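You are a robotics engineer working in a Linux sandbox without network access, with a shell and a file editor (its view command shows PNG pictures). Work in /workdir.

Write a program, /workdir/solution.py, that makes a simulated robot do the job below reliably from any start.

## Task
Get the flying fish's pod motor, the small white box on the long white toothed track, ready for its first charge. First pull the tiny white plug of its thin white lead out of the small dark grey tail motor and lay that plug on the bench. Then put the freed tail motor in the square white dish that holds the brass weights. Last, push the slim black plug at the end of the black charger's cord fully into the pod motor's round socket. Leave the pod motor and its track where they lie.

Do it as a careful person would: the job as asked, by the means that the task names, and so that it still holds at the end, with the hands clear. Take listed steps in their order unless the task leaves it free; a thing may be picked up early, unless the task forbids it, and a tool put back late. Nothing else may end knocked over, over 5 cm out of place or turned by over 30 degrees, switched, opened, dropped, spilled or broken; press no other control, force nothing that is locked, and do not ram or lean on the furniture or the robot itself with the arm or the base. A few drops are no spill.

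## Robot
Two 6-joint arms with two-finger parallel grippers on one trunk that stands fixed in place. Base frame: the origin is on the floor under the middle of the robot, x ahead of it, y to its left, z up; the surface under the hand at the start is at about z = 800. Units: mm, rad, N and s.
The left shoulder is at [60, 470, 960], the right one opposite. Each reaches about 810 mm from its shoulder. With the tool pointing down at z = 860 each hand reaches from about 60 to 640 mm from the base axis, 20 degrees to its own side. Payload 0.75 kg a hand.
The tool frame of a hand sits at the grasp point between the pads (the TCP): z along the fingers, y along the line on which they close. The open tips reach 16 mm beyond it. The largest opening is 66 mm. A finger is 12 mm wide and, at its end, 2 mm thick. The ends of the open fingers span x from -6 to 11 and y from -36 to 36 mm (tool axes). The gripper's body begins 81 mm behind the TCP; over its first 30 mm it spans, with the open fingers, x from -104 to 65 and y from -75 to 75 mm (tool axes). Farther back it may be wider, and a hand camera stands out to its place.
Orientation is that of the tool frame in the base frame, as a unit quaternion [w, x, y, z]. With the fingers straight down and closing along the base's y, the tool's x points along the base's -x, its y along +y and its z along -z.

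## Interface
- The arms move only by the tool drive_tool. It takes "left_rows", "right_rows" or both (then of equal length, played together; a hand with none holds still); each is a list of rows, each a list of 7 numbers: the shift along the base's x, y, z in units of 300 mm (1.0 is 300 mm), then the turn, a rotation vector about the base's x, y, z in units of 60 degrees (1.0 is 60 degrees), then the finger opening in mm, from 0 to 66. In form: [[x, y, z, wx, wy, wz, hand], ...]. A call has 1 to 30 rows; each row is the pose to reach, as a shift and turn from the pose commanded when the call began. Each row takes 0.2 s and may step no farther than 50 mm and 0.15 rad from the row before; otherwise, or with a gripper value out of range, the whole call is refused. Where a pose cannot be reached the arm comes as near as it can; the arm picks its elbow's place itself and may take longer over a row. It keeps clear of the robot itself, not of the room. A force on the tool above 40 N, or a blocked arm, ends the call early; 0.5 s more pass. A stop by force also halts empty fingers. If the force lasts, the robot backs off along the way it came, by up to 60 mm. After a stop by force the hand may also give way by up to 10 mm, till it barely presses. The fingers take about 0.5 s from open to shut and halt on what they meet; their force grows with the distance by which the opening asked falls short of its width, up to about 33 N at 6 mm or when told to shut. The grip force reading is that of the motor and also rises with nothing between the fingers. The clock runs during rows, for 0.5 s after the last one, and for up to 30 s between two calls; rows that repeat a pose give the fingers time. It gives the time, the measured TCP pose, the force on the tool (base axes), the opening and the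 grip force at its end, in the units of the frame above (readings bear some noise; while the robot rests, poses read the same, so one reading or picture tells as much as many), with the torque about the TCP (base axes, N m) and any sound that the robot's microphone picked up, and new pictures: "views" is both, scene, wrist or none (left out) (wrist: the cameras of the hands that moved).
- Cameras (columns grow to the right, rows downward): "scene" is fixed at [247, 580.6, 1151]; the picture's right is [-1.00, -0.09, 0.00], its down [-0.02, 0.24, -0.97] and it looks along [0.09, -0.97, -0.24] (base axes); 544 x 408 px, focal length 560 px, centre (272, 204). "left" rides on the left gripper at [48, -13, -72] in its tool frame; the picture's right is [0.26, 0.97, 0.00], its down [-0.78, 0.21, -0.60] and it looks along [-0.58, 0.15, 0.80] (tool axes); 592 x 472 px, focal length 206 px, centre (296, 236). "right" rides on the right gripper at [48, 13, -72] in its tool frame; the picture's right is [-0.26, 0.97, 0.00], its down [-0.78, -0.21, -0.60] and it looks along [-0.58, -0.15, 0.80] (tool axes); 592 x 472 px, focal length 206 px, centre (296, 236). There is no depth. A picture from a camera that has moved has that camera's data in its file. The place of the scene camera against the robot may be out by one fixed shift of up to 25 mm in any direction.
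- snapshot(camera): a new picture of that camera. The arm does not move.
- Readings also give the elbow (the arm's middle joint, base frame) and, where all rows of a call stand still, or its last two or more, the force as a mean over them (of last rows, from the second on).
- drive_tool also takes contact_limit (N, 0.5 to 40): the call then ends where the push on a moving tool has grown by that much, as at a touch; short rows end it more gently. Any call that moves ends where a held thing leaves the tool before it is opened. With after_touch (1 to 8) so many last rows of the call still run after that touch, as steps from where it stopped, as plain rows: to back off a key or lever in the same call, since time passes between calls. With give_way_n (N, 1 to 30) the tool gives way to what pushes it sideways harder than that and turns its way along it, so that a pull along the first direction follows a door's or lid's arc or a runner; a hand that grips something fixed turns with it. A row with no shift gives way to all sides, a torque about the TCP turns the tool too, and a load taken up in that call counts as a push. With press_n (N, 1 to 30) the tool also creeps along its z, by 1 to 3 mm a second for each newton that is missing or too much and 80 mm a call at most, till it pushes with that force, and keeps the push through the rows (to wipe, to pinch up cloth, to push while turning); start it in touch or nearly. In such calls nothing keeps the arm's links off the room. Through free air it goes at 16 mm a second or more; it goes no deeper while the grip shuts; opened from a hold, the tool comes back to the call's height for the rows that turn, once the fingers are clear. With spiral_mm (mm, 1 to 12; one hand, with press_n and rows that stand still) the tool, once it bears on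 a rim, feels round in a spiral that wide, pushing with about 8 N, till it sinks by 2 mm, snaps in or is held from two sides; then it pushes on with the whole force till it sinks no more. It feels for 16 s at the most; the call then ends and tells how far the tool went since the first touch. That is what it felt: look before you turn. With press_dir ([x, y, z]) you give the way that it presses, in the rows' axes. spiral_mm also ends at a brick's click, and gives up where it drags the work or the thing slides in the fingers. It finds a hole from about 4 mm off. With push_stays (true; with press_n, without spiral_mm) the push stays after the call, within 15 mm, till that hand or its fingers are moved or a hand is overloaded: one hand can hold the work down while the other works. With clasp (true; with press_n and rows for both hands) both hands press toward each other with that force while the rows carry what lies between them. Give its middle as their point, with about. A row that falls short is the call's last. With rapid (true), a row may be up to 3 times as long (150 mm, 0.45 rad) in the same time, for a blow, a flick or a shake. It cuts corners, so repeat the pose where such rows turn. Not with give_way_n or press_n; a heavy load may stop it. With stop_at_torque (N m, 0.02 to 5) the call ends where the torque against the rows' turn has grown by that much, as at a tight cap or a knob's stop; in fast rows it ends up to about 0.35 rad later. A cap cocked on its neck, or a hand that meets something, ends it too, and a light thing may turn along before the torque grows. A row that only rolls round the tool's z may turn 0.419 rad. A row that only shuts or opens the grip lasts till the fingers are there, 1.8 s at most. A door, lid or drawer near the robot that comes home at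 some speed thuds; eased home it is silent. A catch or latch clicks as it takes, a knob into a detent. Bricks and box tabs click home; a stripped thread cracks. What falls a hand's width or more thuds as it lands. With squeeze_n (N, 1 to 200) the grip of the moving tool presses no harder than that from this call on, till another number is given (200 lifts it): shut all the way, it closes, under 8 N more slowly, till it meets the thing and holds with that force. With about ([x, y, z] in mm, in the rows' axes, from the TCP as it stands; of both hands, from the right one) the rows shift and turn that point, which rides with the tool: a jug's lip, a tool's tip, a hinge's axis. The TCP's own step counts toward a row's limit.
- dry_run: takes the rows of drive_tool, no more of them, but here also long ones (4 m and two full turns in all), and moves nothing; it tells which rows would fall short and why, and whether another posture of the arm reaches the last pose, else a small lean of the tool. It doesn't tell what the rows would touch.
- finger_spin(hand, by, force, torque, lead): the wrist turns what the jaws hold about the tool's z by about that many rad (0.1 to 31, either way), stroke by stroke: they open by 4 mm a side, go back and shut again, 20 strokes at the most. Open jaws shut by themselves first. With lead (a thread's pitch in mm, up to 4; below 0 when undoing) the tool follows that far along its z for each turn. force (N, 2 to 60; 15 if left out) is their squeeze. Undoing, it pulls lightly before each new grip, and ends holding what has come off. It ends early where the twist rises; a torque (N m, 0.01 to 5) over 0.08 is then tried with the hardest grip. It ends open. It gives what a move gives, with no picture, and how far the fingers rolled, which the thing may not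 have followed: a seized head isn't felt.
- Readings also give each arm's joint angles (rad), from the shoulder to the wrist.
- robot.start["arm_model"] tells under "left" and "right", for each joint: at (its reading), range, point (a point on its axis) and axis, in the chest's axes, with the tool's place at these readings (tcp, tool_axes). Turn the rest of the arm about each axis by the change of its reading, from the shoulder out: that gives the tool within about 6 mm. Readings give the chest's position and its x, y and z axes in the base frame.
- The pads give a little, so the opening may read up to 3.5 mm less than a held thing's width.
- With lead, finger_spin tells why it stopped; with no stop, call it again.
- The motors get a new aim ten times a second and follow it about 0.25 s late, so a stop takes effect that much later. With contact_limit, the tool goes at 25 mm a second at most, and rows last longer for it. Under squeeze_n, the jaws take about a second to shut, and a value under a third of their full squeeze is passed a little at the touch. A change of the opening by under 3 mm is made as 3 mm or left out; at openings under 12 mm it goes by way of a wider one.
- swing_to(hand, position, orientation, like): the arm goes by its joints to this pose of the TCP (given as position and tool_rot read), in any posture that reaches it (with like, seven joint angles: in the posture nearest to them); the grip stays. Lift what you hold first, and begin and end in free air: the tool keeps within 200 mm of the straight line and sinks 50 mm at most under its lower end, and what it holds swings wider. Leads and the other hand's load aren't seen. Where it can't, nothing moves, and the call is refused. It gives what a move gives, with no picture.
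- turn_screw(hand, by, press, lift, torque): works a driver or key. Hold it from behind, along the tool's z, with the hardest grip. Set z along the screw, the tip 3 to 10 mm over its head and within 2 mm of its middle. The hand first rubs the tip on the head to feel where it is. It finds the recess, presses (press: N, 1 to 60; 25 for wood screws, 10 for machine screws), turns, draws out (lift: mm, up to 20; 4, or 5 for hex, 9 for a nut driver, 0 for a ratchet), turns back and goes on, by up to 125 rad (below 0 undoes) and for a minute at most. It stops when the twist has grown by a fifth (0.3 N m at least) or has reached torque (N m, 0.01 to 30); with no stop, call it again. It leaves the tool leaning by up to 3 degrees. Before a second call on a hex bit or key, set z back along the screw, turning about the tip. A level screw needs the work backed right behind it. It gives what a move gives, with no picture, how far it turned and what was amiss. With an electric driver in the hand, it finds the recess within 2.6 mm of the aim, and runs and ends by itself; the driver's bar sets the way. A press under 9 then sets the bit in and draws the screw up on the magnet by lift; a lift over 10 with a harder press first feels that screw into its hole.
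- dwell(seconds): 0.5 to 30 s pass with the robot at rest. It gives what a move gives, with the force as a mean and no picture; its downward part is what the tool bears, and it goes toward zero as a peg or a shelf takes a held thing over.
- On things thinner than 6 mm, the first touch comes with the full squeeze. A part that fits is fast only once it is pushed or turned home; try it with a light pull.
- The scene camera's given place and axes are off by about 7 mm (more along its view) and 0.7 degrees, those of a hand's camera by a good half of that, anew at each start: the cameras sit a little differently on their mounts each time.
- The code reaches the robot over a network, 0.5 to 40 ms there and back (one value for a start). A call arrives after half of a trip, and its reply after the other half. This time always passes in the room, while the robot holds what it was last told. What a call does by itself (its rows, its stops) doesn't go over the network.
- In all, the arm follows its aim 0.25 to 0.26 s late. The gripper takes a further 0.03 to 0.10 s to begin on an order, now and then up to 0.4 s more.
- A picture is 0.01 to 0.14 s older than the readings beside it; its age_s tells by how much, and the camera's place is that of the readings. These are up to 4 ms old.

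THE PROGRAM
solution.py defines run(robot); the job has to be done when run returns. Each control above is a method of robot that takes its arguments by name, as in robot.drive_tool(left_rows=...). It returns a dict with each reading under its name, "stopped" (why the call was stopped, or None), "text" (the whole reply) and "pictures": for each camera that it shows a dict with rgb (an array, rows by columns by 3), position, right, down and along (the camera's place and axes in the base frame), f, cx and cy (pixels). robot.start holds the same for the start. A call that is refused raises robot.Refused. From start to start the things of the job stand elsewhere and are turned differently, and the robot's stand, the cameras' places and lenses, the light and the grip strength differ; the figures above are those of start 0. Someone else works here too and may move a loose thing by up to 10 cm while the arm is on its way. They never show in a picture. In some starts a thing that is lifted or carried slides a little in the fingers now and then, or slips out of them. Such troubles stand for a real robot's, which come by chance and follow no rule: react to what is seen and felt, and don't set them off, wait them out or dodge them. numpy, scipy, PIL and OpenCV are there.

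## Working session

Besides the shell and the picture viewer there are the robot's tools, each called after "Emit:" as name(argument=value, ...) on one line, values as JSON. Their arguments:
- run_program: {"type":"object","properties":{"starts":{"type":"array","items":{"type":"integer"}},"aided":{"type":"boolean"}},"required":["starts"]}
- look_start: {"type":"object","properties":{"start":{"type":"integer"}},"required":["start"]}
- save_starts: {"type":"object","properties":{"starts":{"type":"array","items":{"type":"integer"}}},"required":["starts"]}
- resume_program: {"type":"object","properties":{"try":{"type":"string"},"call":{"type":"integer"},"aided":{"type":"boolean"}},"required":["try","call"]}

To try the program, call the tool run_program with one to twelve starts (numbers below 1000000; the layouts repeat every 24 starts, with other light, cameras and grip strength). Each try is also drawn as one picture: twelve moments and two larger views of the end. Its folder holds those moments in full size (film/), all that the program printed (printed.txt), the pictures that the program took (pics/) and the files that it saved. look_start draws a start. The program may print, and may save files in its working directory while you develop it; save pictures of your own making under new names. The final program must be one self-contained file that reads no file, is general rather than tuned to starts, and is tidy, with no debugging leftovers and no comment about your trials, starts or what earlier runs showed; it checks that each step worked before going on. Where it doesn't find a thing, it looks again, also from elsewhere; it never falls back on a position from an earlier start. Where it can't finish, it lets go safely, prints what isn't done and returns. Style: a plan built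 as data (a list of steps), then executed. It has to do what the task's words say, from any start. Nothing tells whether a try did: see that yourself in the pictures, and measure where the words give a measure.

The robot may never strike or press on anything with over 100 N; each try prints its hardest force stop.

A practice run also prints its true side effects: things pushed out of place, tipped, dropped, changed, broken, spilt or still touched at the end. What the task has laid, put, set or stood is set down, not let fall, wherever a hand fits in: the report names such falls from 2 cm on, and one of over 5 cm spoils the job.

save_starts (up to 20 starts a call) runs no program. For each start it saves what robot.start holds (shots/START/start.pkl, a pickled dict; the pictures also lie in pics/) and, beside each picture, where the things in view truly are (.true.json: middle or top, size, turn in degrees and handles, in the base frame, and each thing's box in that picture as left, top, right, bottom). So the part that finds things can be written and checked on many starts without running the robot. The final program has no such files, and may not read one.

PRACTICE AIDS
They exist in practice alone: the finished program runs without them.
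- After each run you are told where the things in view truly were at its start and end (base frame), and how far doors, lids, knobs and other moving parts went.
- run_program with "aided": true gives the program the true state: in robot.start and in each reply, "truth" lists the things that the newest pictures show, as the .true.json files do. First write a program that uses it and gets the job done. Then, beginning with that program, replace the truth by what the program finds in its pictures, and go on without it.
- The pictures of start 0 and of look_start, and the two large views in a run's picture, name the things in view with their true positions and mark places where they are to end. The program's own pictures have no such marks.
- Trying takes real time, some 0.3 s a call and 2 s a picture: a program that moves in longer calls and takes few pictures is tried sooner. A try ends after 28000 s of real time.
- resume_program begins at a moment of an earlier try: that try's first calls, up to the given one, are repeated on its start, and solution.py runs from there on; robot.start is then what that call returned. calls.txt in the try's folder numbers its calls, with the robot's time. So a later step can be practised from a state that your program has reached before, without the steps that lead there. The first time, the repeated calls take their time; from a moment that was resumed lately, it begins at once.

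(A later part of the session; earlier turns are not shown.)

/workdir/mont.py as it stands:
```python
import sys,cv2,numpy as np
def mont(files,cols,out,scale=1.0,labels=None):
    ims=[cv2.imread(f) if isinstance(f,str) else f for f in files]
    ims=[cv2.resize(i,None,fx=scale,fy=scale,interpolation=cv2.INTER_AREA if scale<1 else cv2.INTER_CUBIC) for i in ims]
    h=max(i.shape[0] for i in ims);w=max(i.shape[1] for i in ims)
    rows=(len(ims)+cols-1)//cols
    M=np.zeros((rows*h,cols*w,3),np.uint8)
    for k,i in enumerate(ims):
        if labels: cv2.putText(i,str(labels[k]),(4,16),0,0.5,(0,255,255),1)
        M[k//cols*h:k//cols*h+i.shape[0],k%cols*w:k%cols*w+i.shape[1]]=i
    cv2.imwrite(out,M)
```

View /workdir/v/a.png

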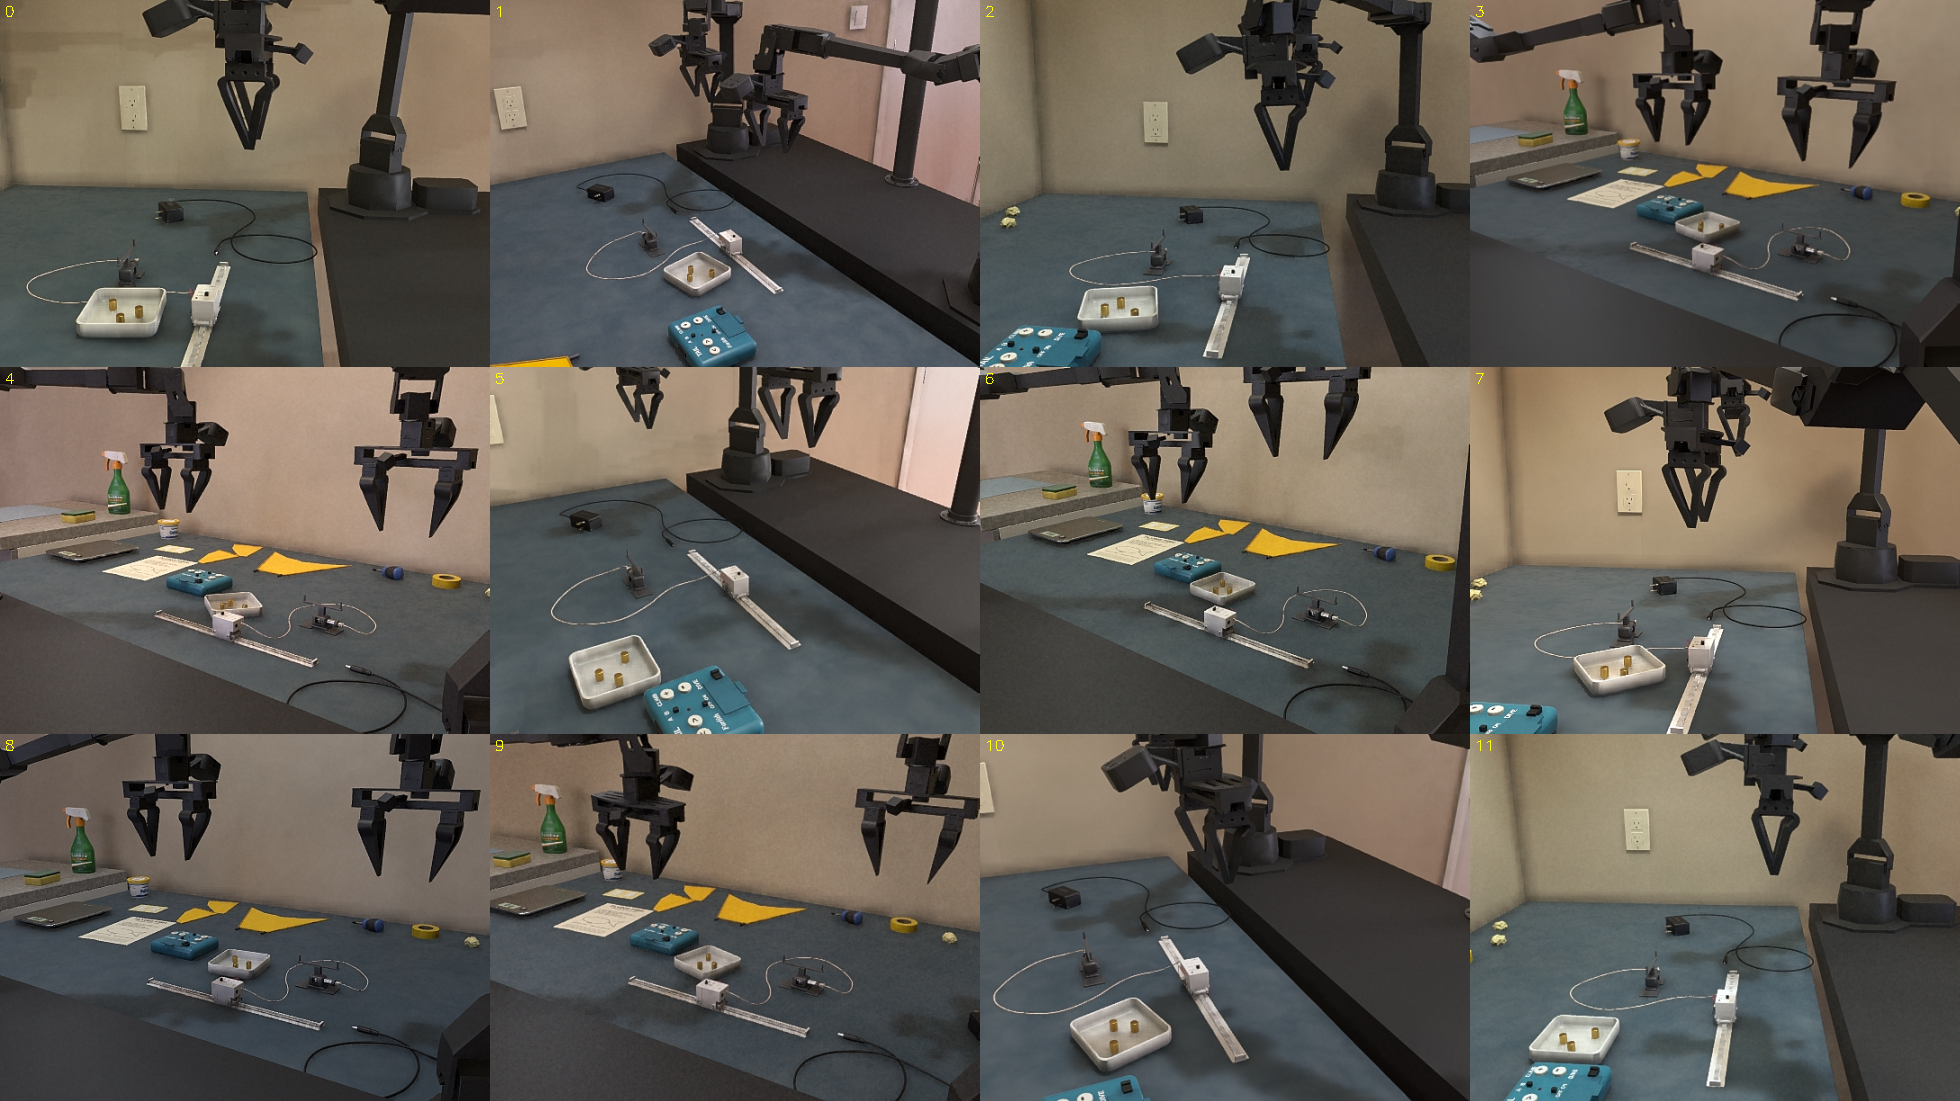

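View /workdir/v/b.png

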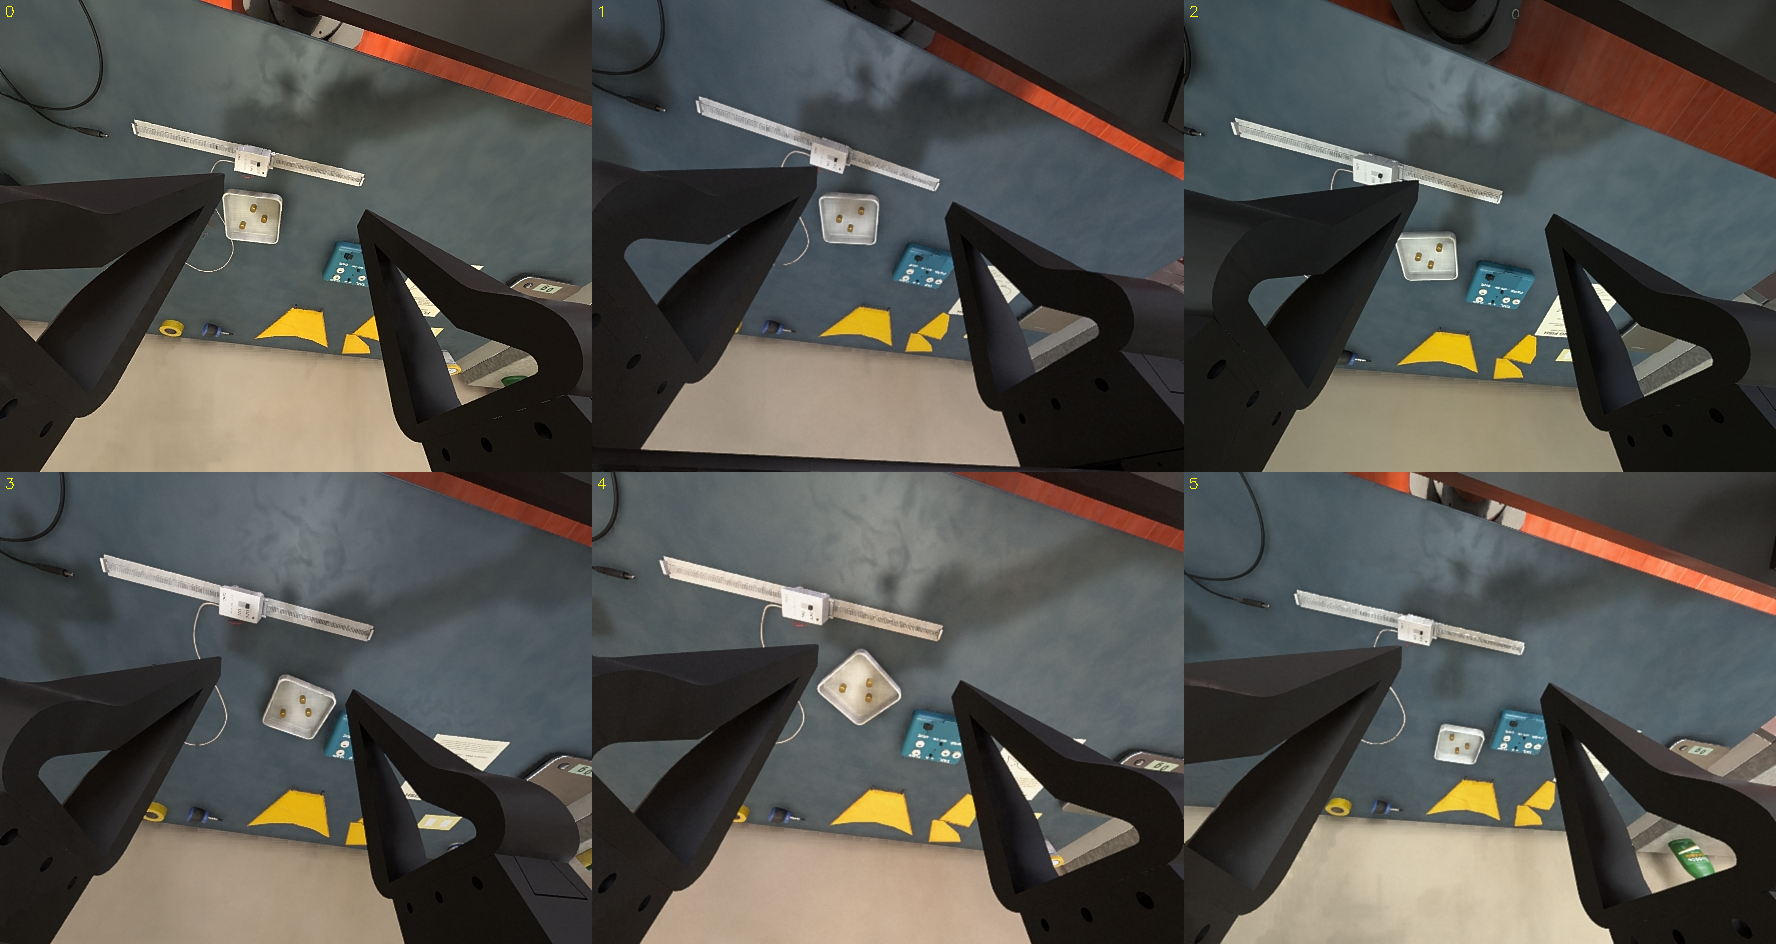

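```bash
cd /workdir; python3 - <<'E'
import json,glob
seen=set()
for s in range(24):
    for c in ['scene','left','right']:
        for t in json.load(open(f'shots/{s}/pics/000_{c}.true.json'))['things']:
            if t['name'] in ('tail lead plug','pod power switch','battery charger','remote power switch') and t['name'] not in seen or t['name']=='tail lead plug':
                seen.add(t['name']);print(s,c,t)
E
```

```text
2 scene {'name': 'remote power switch', 'centre': [577.0, 264.0, 831.0], 'handles': [[577.0, 264.0, 832.0]], 'moves': 'slides', 'axis': [0.0, -1.0, 0.0], 'now': 0.0, 'shut_open': [0.0, 8.0], 'box': [58, 385, 67, 393]}
3 scene {'name': 'pod power switch', 'centre': [347.0, -16.0, 843.0], 'handles': [[347.0, -16.0, 844.0]], 'moves': 'slides', 'axis': [0.0, -1.0, 0.0], 'now': 0.0, 'shut_open': [0.0, 6.0]}
4 scene {'name': 'battery charger', 'centre': [509.0, -397.0, 815.0], 'size': [31.0, 75.0, 56.0], 'yaw': -2.0, 'tilt': 90, 'foot_top_z': [800.0, 831.0]}
5 scene {'name': 'tail lead plug', 'centre': [490.0, -169.0, 817.0], 'size': [7.0, 5.0, 9.0], 'yaw': 0.0, 'tilt': 90, 'foot_top_z': [815.0, 819.0]}
5 left {'name': 'tail lead plug', 'centre': [490.0, -169.0, 817.0], 'size': [7.0, 5.0, 9.0], 'yaw': 0.0, 'tilt': 90, 'foot_top_z': [815.0, 819.0]}
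5 right {'name': 'tail lead plug', 'centre': [490.0, -169.0, 817.0], 'size': [7.0, 5.0, 9.0], 'yaw': 0.0, 'tilt': 90, 'foot_top_z': [815.0, 819.0], 'box': [432, 173, 440, 179]}
16 scene {'name': 'tail lead plug', 'centre': [490.0, -119.0, 817.0], 'size': [7.0, 5.0, 9.0], 'yaw': 0.0, 'tilt': 90, 'foot_top_z': [815.0, 819.0]}
16 left {'name': 'tail lead plug', 'centre': [490.0, -119.0, 817.0], 'size': [7.0, 5.0, 9.0], 'yaw': 0.0, 'tilt': 90, 'foot_top_z': [815.0, 819.0]}
16 right {'name': 'tail lead plug', 'centre': [490.0, -119.0, 817.0], 'size': [7.0, 5.0, 9.0], 'yaw': 0.0, 'tilt': 90, 'foot_top_z': [815.0, 819.0], 'box': [439, 137, 449, 145]}
17 scene {'name': 'tail lead plug', 'centre': [490.0, -169.0, 817.0], 'size': [7.0, 5.0, 9.0], 'yaw': 0.0, 'tilt': 90, 'foot_top_z': [815.0, 819.0]}
17 left {'name': 'tail lead plug', 'centre': [490.0, -169.0, 817.0], 'size': [7.0, 5.0, 9.0], 'yaw': 0.0, 'tilt': 90, 'foot_top_z': [815.0, 819.0]}
17 right {'name': 'tail lead plug', 'centre': [490.0, -169.0, 817.0], 'size': [7.0, 5.0, 9.0], 'yaw': 0.0, 'tilt': 90, 'foot_top_z': [815.0, 819.0], 'box': [408, 162, 416, 168]}
```

```bash
cd /workdir; python3 - <<'E'
import cv2,json,numpy as np
from mont import *
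def proj(c,p):
    d=np.array(p)-c['position'];z=d@c['along'];return c['cx']+c['f']*(d@c['right'])/z,c['cy']+c['f']*(d@c['down'])/z
out=[]
for s,cam in [(5,'scene'),(10,'scene'),(23,'scene'),(3,'scene'),(4,'right'),(16,'right'),(13,'right'),(3,'right')]:
    c=json.load(open(f'shots/{s}/pics/000_{cam}.json'));im=cv2.imread(f'shots/{s}/pics/000_{cam}.png')
    T={t['name']:t for cc in ['scene','left','right'] for t in json.load(open(f'shots/{s}/pics/000_{cc}.true.json'))['things']}
    for n in ['tail motor','pod motor']:
        u,v=proj(c,T[n]['centre'])
        out.append(cv2.resize(cv2.getRectSubPix(im,(90,70),(u,v)),None,fx=5,fy=5,interpolation=cv2.INTER_CUBIC))
mont(out,4,'v/a.png')
E
```

```text
(no output)
```

View /workdir/v/a.png

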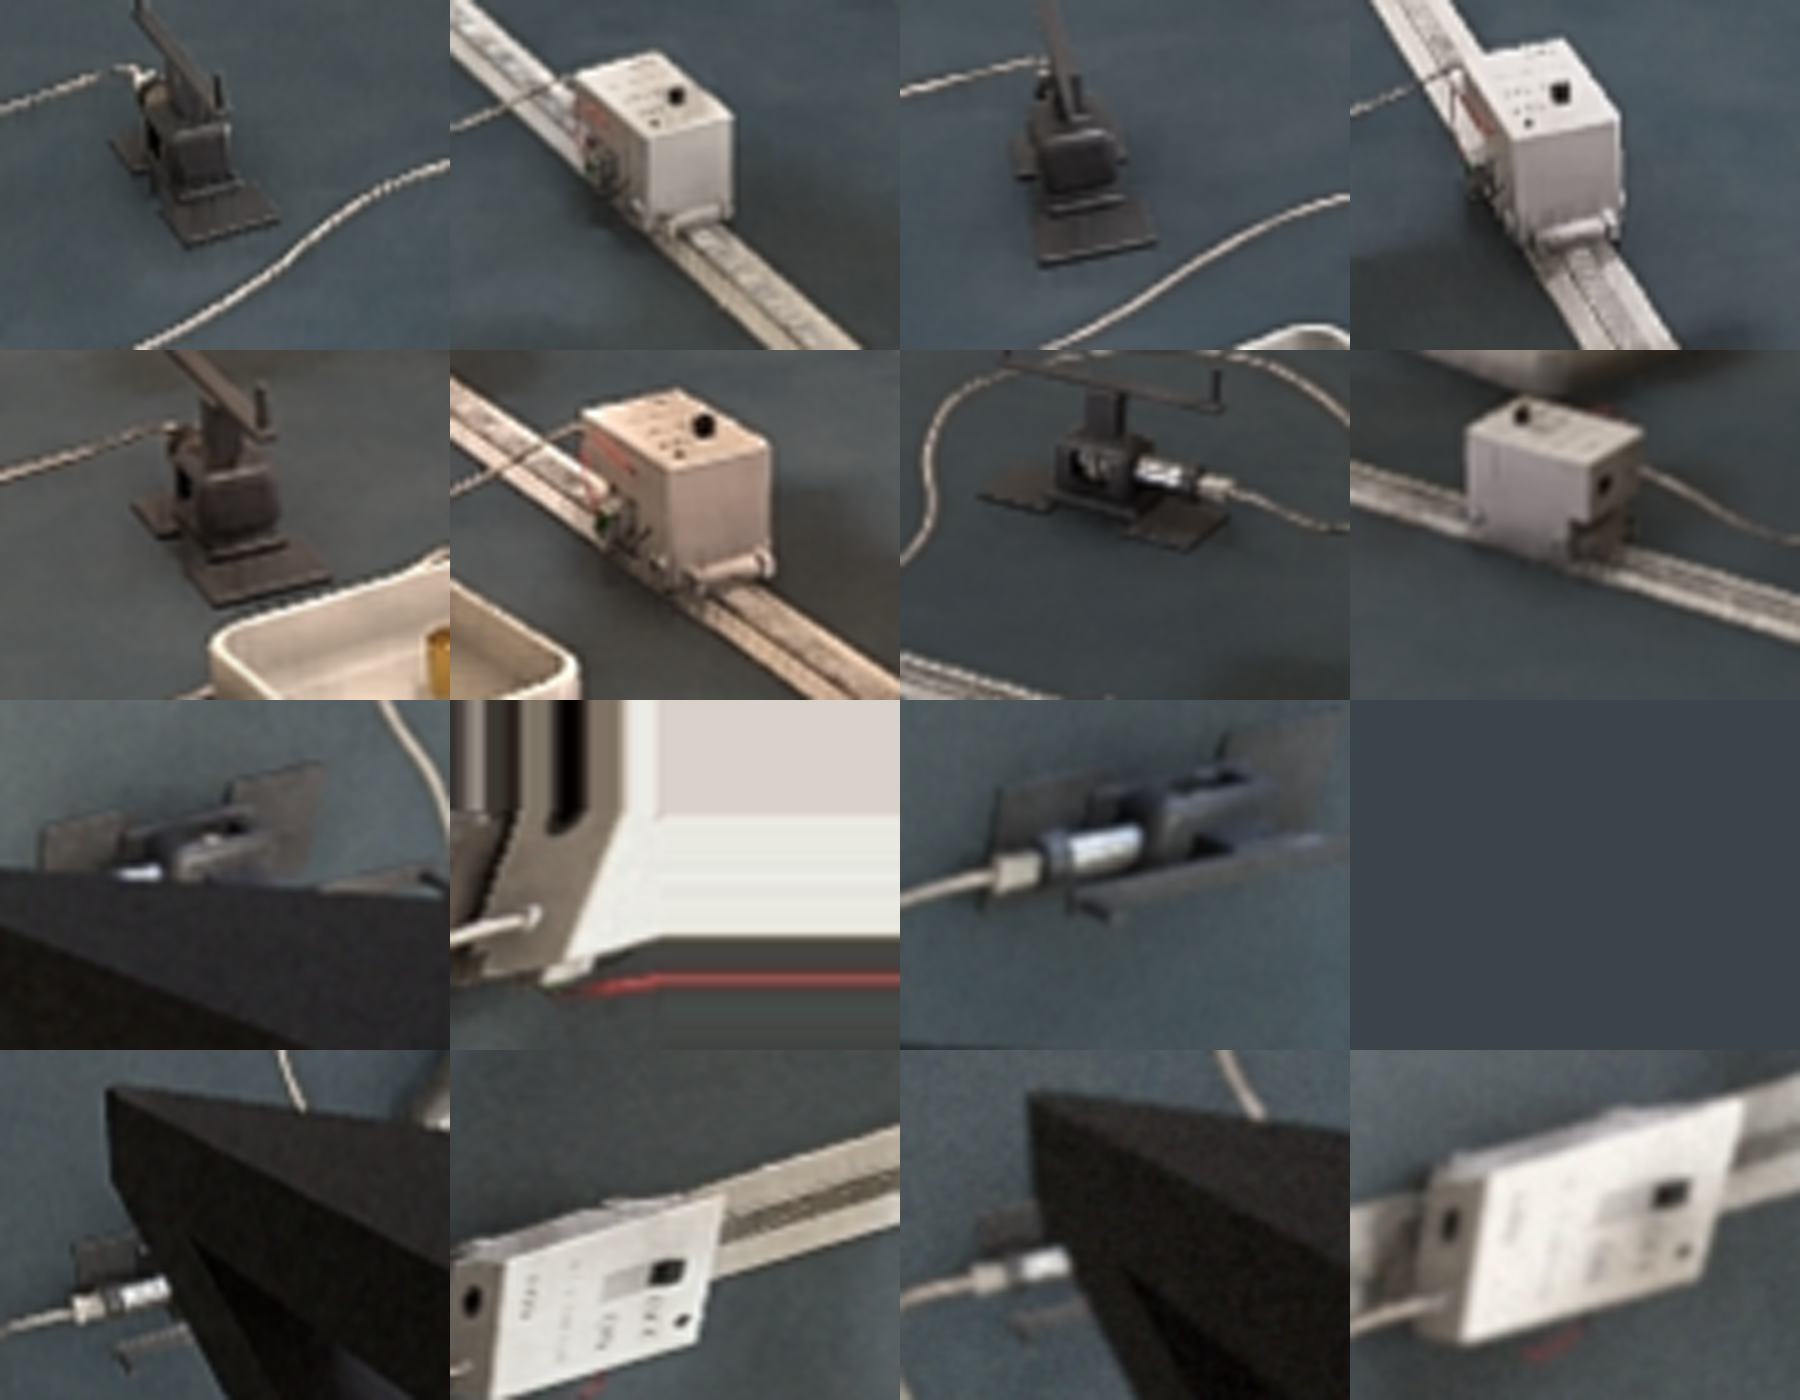

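```bash
cd /workdir; cat > lib0.py <<'E'
import numpy as np, pickle, time
from scipy.spatial.transform import Rotation as Rot
DOWN=np.diag([-1.,1,-1])
def quat2R(q): return Rot.from_quat([q[1],q[2],q[3],q[0]]).as_matrix()
def rz(d): return Rot.from_euler('z',d,degrees=True).as_matrix()
def ori(yaw,tilt=0,roll=0):
    # tilt>0: fingers point away from the camera side (camera goes under)
    return rz(yaw)@Rot.from_euler('y',-tilt,degrees=True).as_matrix()@Rot.from_euler('x',roll,degrees=True).as_matrix()@DOWN
class Bot:
    def __init__(s,robot):
        s.r=robot;s.last=robot.start;s.log=[robot.start];s.grip={h:min(66,robot.start[h+'_grip_width']) for h in('left','right')}
    def pose(s,h): return np.array(s.last[h+'_position']),quat2R(s.last[h+'_tool_rot'])
    def rows(s,h,dp,dr,g,n):
        return [[*(dp*k/n/300),*(dr*k/n/np.radians(60)),g] for k in range(1,n+1)]
    def move(s,views='none',step=30,hold=0,kw={},**t):
        D={}
        for h,(p,R,g) in t.items():
            p0,R0=s.pose(h)
            if g is not None: s.grip[h]=g
            D[h]=(np.zeros(3) if p is None else np.array(p,float)-p0,np.zeros(3) if R is None else Rot.from_matrix(R@R0.T).as_rotvec())
        n=int(max(1,*[np.ceil(max(np.linalg.norm(a)/step,np.linalg.norm(b)/0.13)) for a,b in D.values()]))
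        n=min(n,30-hold)
        a={}
        for h,(dp,dr) in D.items():
            r=s.rows(h,dp,dr,s.grip[h],n);a[h+'_rows']=r+[r[-1]]*hold
        o=s.r.drive_tool(views=views,**a,**kw);s.last=o;s.log.append(o)
        for h,(p,R,g) in t.items():
            p0,R0=s.pose(h)
            print(len(s.log)-1,h,'t',o['clock'],'pos',p0,'err',None if p is None else np.round(p0-p,1),None if R is None else np.round(np.degrees(Rot.from_matrix(R0@R.T).as_rotvec()),1),'F',o[h+'_wrist_force'],'g',o[h+'_grip_width'],o[h+'_grip_force'],o['stopped'])
        return o
    def save(s): pickle.dump(s.log,open('log.pkl','wb'))
E
cat > body.py <<'E'
def run(robot):
    b=Bot(robot)
    b.move(left=([400,200,1000],ori(-45),66),right=([420,-220,1000],ori(45),66),views='both')
    print(b.last['text'])
    print(b.last.keys())
    for p,R in [([490,-190,900],ori(90)),([490,-200,860],ori(90,20)),([490,-200,860],ori(90,20)),([450,-130,880],ori(0)),([440,-130,860],ori(0,25)),([440,-170,850],ori(0,25)),([370,-261,900],ori(45)),([370,-261,850],ori(90)),([350,-261,850],ori(0)),([350,-100,890],ori(90)),([350,-80,860],ori(90,20))]:
        b.move(right=(p,R,66),hold=2,views='both')
    b.move(right=([370,-300,950],ori(90),66))
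    for p,R in [([350,0,950],ori(-90)),([350,10,885],ori(-90,10)),([459,-18,900],ori(-45)),([490,-80,900],ori(-90)),([490,-90,870],ori(-90,25))]:
        b.move(left=(p,R,66),hold=2,views='both')
    b.save()
E
cat lib0.py body.py > solution.py
```

```text
(no output)
```

Emit:
run_program(starts=[0], aided=true)

```text
start 0: the program ran to its end; ended at 37 s after 18 calls; force stops 0; side effects: none; picture: runs/003_start0/film.png
truly, at the start (base frame, mm): tail motor middle [490.0, -130.0, 813.0], turned 0.0 degrees; parts dish middle [459.0, -18.0, 811.0], turned 95.0 degrees; charger plug middle [370.0, -261.0, 805.0], turned 0.0 degrees; pod motor middle [354.0, -24.0, 823.0], turned 0.0 degrees; toothed track middle [350.0, -25.0, 802.0], slid to -0.0 (shut -130.0, open 140.0); brass ballast weight middle [439.0, -20.0, 811.0], turned 95.0 degrees; brass ballast weight middle [457.0, 2.0, 811.0], turned 95.0 degrees; brass ballast weight middle [481.0, -36.0, 811.0], turned 95.0 degrees; rocker arm middle [490.0, -130.0, 840.0], turned to 0.0 degrees (shut 0.0, open 35.0); battery lid catch middle [493.0, 177.0, 832.0], slid to 0.0 (shut 0.0, open 7.0); charger cord middle [346.0, -399.0, 803.0]; battery lid middle [496.0, 210.0, 829.0], turned to -0.0 degrees (shut 0.0, open 105.0); dive key middle [536.0, 177.0, 829.0], slid to -0.0 (shut 0.0, open 2.0); tail lead middle [524.0, -117.0, 804.0]; climb key middle [559.0, 177.0, 829.0], slid to -0.0 (shut 0.0, open 2.0); remote control middle [530.0, 210.0, 814.0], turned -90.0 degrees
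truly, at the end (base frame, mm): tail lead plug middle [490.0, -169.0, 817.0], turned 0.0 degrees; tail motor middle [490.0, -130.0, 813.0], turned 0.0 degrees; parts dish middle [459.0, -18.0, 811.0], turned 95.0 degrees; charger plug middle [370.0, -261.0, 805.0], turned 0.0 degrees; pod motor middle [354.0, -24.0, 823.0], turned 0.0 degrees; brass ballast weight middle [439.0, -20.0, 811.0], turned 95.0 degrees; brass ballast weight middle [457.0, 2.0, 811.0], turned 95.0 degrees; pod power switch middle [347.0, -16.0, 843.0], slid to 0.0 (shut 0.0, open 6.0); brass ballast weight middle [481.0, -36.0, 811.0], turned 95.0 degrees; toothed track middle [350.0, -25.0, 802.0], slid to -0.0 (shut -130.0, open 140.0); rocker arm middle [490.0, -130.0, 840.0], turned to 0.0 degrees (shut 0.0, open 35.0); tail lead middle [524.0, -117.0, 804.0]; charger cord middle [346.0, -399.0, 803.0]; battery charger middle [509.0, -447.0, 815.0], turned -2.0 degrees; battery lid middle [496.0, 210.0, 829.0], turned to -0.0 degrees (shut 0.0, open 105.0); remote control middle [530.0, 210.0, 814.0], turned -90.0 degrees
truly, parts that move: toothed track slides from -130 (shut) to 140 (open) mm: -0 at the start, -0 to -0 on the way, -0 at the end; rocker arm turns from 0 (shut) to 35 (open) degrees: 0 at the start, 0 to 0 on the way, 0 at the end; battery lid catch slides from 0 (shut) to 7 (open) mm: 0 at the start, 0 to 0 on the way, 0 at the end; battery lid turns from 0 (shut) to 105 (open) degrees: -0 at the start, -0 to -0 on the way, -0 at the end; dive key slides from 0 (shut) to 2 (open) mm: -0 at the start, -0 to -0 on the way, -0 at the end; climb key slides from 0 (shut) to 2 (open) mm: -0 at the start, -0 to -0 on the way, -0 at the end; tail left key slides from 0 (shut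) to 2 (open) mm: -0 at the start, -0 to -0 on the way, -0 at the end; tail right key slides from 0 (shut) to 2 (open) mm: -0 at the start, -0 to -0 on the way, -0 at the end
0], [0.0, 1.0, 0.0], [0.0, 0.0, 1.0]]
dict_keys(['stopped', 'text', 'clock', 'left_position', 'left_tool_rot', 'left_wrist_force', 'left_torque', 'left_grip_width', 'left_grip_force', 'left_joint angles', 'left_elbow', 'right_position', 'right_tool_rot', 'right_wrist_force', 'right_torque', 'right_grip_width', 'right_grip_force', 'right_joint angles', 'right_elbow', "left joints allow a turn about the tool's z of", "right joints allow a turn about the tool's z of", 'chest position', 'chest axes', 'truth', 'pictures'])
2 right t 4.5 pos [ 488.  -189.5  898. ] err [-2.   0.5 -2. ] [ 0.2  0.9 -0.2] F [-16.5, -9.6, -0.3] g 66.1 0.1 None
3 right t 6.2 pos [ 488.7 -199.2  844. ] err [ -1.3   0.8 -16. ] [-0.4  1.5  0.2] F [17.4, 8.8, -4.8] g 66.1 0.1 None
4 right t 7.3 pos [ 491.5 -199.5  859.7] err [ 1.5  0.5 -0.3] [-0.2 -0.1 -0.1] F [15.2, 7.5, -5.7] g 66.1 0.1 None
5 right t 10.8 pos [ 453.7 -131.9  896.4] err [ 3.7 -1.9 16.4] [-3.  -0.6  0.8] F [-16.1, -15.3, -2.0] g 66.1 0.1 None
6 right t 12.6 pos [ 437.9 -131.9  845.6] err [ -2.1  -1.9 -14.4] [-1.4  0.9 -0.5] F [12.4, 13.5, -4.4] g 66.1 0.0 None
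7 right t 13.9 pos [ 438.4 -167.8  851. ] err [-1.6  2.2  1. ] [0.4 0.3 0.3] F [10.0, 12.9, -4.7] g 66.1 0.0 None
8 right t 16.2 pos [ 371.  -260.5  905.7] err [1.  0.5 5.7] [ 1.4  1.7 -0.6] F [2.6, 1.2, -8.1] g 66.1 0.0 None
9 right t 18.6 pos [ 372.9 -260.1  863.9] err [ 2.9  0.9 13.9] [ 1.9 -0.2 -0.3] F [4.5, 0.4, 5.4] g 66.1 0.0 None
10 right t 22.1 pos [ 350.8 -261.8  846.8] err [ 0.8 -0.8 -3.2] [-0.7  0.3  0.3] F [2.7, 0.3, 2.4] g 66.1 0.0 None
11 right t 25.6 pos [ 348.8 -101.2  888.6] err [-1.2 -1.2 -1.4] [ 0.   0.8 -0.2] F [-10.7, -13.9, -0.8] g 66.1 0.0 None
12 right t 27.1 pos [346.1 -80.6 845.3] err [ -3.9  -0.6 -14.7] [-1.4  1.4  0.2] F [10.7, 13.6, -4.7] g 66.1 0.0 None
13 right t 29.5 pos [ 374.8 -293.8  958.6] err [4.8 6.2 8.6] [ 1.5 -0.4  0.5] F [12.7, 8.6, -0.2] g 66.1 0.1 None
14 left t 32.0 pos [347.8   2.9 956.1] err [-2.2  2.9  6.1] [-1.1  0.6  0.2] F [-15.6, 26.4, -6.8] g 66.1 0.1 None
15 left t 33.5 pos [346.9  12.9 867.9] err [ -3.1   2.9 -17.1] [1.7 0.8 0. ] F [14.3, -21.5, -1.5] g 66.1 0.0 None
16 left t 35.2 pos [422.  -12.6 903.9] err [-37.    5.4   3.9] [ -3.2  -2.9 -16.1] F [-8.6, 11.2, -0.5] g 66.1 0.1 None
17 left t 36.0 pos [422.4 -12.6 903.9] err [-67.6  67.4   3.9] [-4.3 -1.5 28.9] F [-7.7, 9.5, 0.2] g 66.1 0.0 None
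18 left t 36.7 pos [428.2 -17.1 894.7] err [-61.8  72.9  24.7] [18.8  4.5 26.3] F [2.8, -3.9, 1.2] g 66.1 0.0 None
```

```bash
cd /workdir; ls runs/003_start0 runs/003_start0/pics | head -80; cat runs/003_start0/calls.txt | cut -c1-200 | head; python3 - <<'E'
import pickle
L=pickle.load(open('runs/003_start0/log.pkl','rb'))
print(L[16]['text']);print(L[17]['text'][:600])
E
```

```text
runs/003_start0:
calls.txt
film
film.png
log.pkl
pics
printed.txt
solution.py

runs/003_start0/pics:
000_left.json
000_left.png
000_right.json
000_right.png
000_scene.json
000_scene.png
001_left.json
001_left.png
001_right.json
001_right.png
001_scene.json
001_scene.png
002_right.json
002_right.png
002_scene.json
002_scene.png
003_right.json
003_right.png
003_scene.json
003_scene.png
004_right.json
004_right.png
004_scene.json
004_scene.png
005_right.json
005_right.png
005_scene.json
005_scene.png
006_right.json
006_right.png
006_scene.json
006_scene.png
007_right.json
007_right.png
007_scene.json
007_scene.png
008_right.json
008_right.png
008_scene.json
008_scene.png
009_right.json
009_right.png
009_scene.json
009_scene.png
010_right.json
010_right.png
010_scene.json
010_scene.png
011_right.json
011_right.png
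011_scene.json
011_scene.png
012_right.json
012_right.png
012_scene.json
012_scene.png
014_left.json
014_left.png
014_scene.json
014_scene.png
015_left.json
015_left.png
015_scene.json
015_scene.png
016_left.json
016_left.png
016_scene.json
016_scene.png
017_left.json
017_left.png
1 2.2 s drive_tool
2 4.5 s drive_tool
3 6.2 s drive_tool
4 7.3 s drive_tool
5 10.8 s drive_tool
6 12.6 s drive_tool
7 13.9 s drive_tool
8 16.2 s drive_tool
9 18.6 s drive_tool
10 22.1 s drive_tool
clock: 35.2
left_position: [422.0, -12.6, 903.9]
left_tool_rot: [0.034, 0.508, 0.861, -0.016]
left_wrist_force: [-8.6, 11.2, -0.5]
left_torque: [-0.39, -0.17, -0.05]
left_grip_width: 66.1
left_grip_force: 0.1
left_joint angles: [0.927, 1.098, 0.0, 0.272, 0.003, 1.695, -0.141]
left_elbow: [237.0, 235.1, 1044.1]
left hand out of reach, approached as far as the arm can: row 5 (row 5: the arm is stretched; short by 8.0 mm and 0.035 rad)
right_position: [374.3, -295.9, 959.1]
right_tool_rot: [-0.011, 0.709, -0.705, -0.007]
right_wrist_force: [8.6, 5.0, -3.0]
right_torque: [0.2, -0.21, -0.09]
right_grip_width: 66.1
right_grip_force: 0.0
right_joint angles: [0.496, 0.044, 0.0, 1.861, 0.019, 1.22, -1.091]
right_elbow: [124.1, -435.0, 1256.9]
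left joints allow a turn about the tool's z of: [2.793, -3.142]
chest position: [0.1, -0.0, 960.0]
chest axes: [[1.0, 0.0, 0.0], [0.0, 1.0, 0.0], [0.0, 0.0, 1.0]]
clock: 36.0
left_position: [422.4, -12.6, 903.9]
left_tool_rot: [0.035, 0.508, 0.861, -0.017]
left_wrist_force: [-7.7, 9.5, 0.2]
left_torque: [-0.36, -0.18, -0.05]
left_grip_width: 66.1
left_grip_force: 0.0
left_joint angles: [0.925, 1.103, 0.0, 0.262, 0.003, 1.7, -0.141]
left_elbow: [236.8, 235.0, 1041.9]
left hand out of reach, approached as far as the arm can: row 1 (row 1: the arm is stretched; short by 25.0 mm and 0.122 rad)
right_position: [374.3, -296.0, 959.1]
right_tool_rot: [-0.011, 0.709, -0.705, -0.007]
right_wrist_force: [7.3, 5.3, -3.0]
right_torque: [0.18, -0.24, -0.08]
right_gr
```

View /workdir/runs/003_start0/film.png

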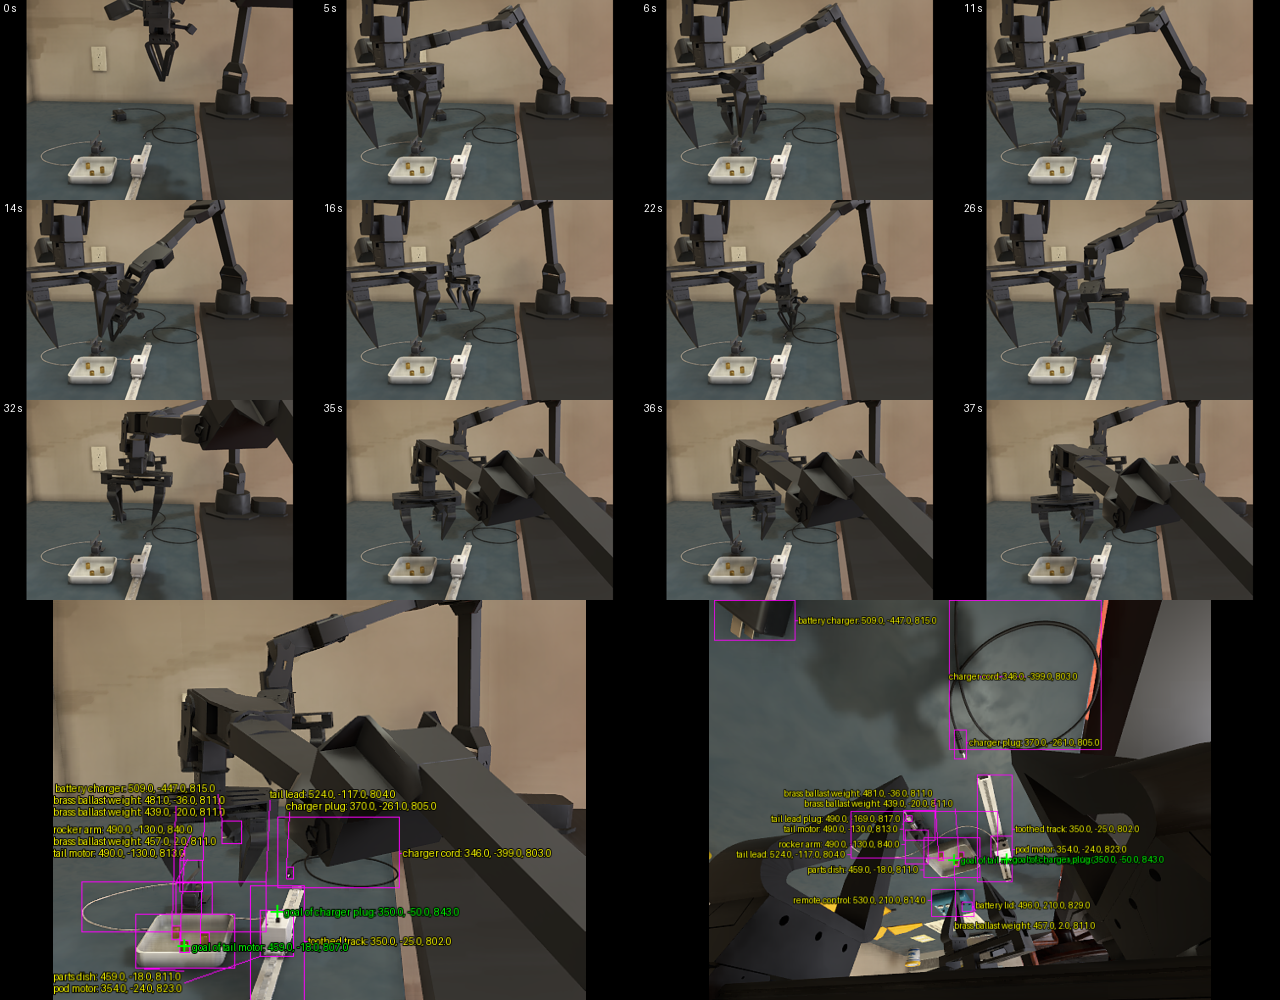

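```bash
cd /workdir; python3 -c "
from mont import *
mont([f'runs/003_start0/pics/{k:03d}_right.png' for k in (2,3,4,5,6,7)],3,'v/a.png',1.1,(2,3,4,5,6,7))
mont([f'runs/003_start0/pics/{k:03d}_right.png' for k in (9,10,11,12)]+[f'runs/003_start0/pics/{k:03d}_left.png' for k in (15,16)],3,'v/b.png',1.1,(9,10,11,12,15,16))
"
```

```text
(no output)
```

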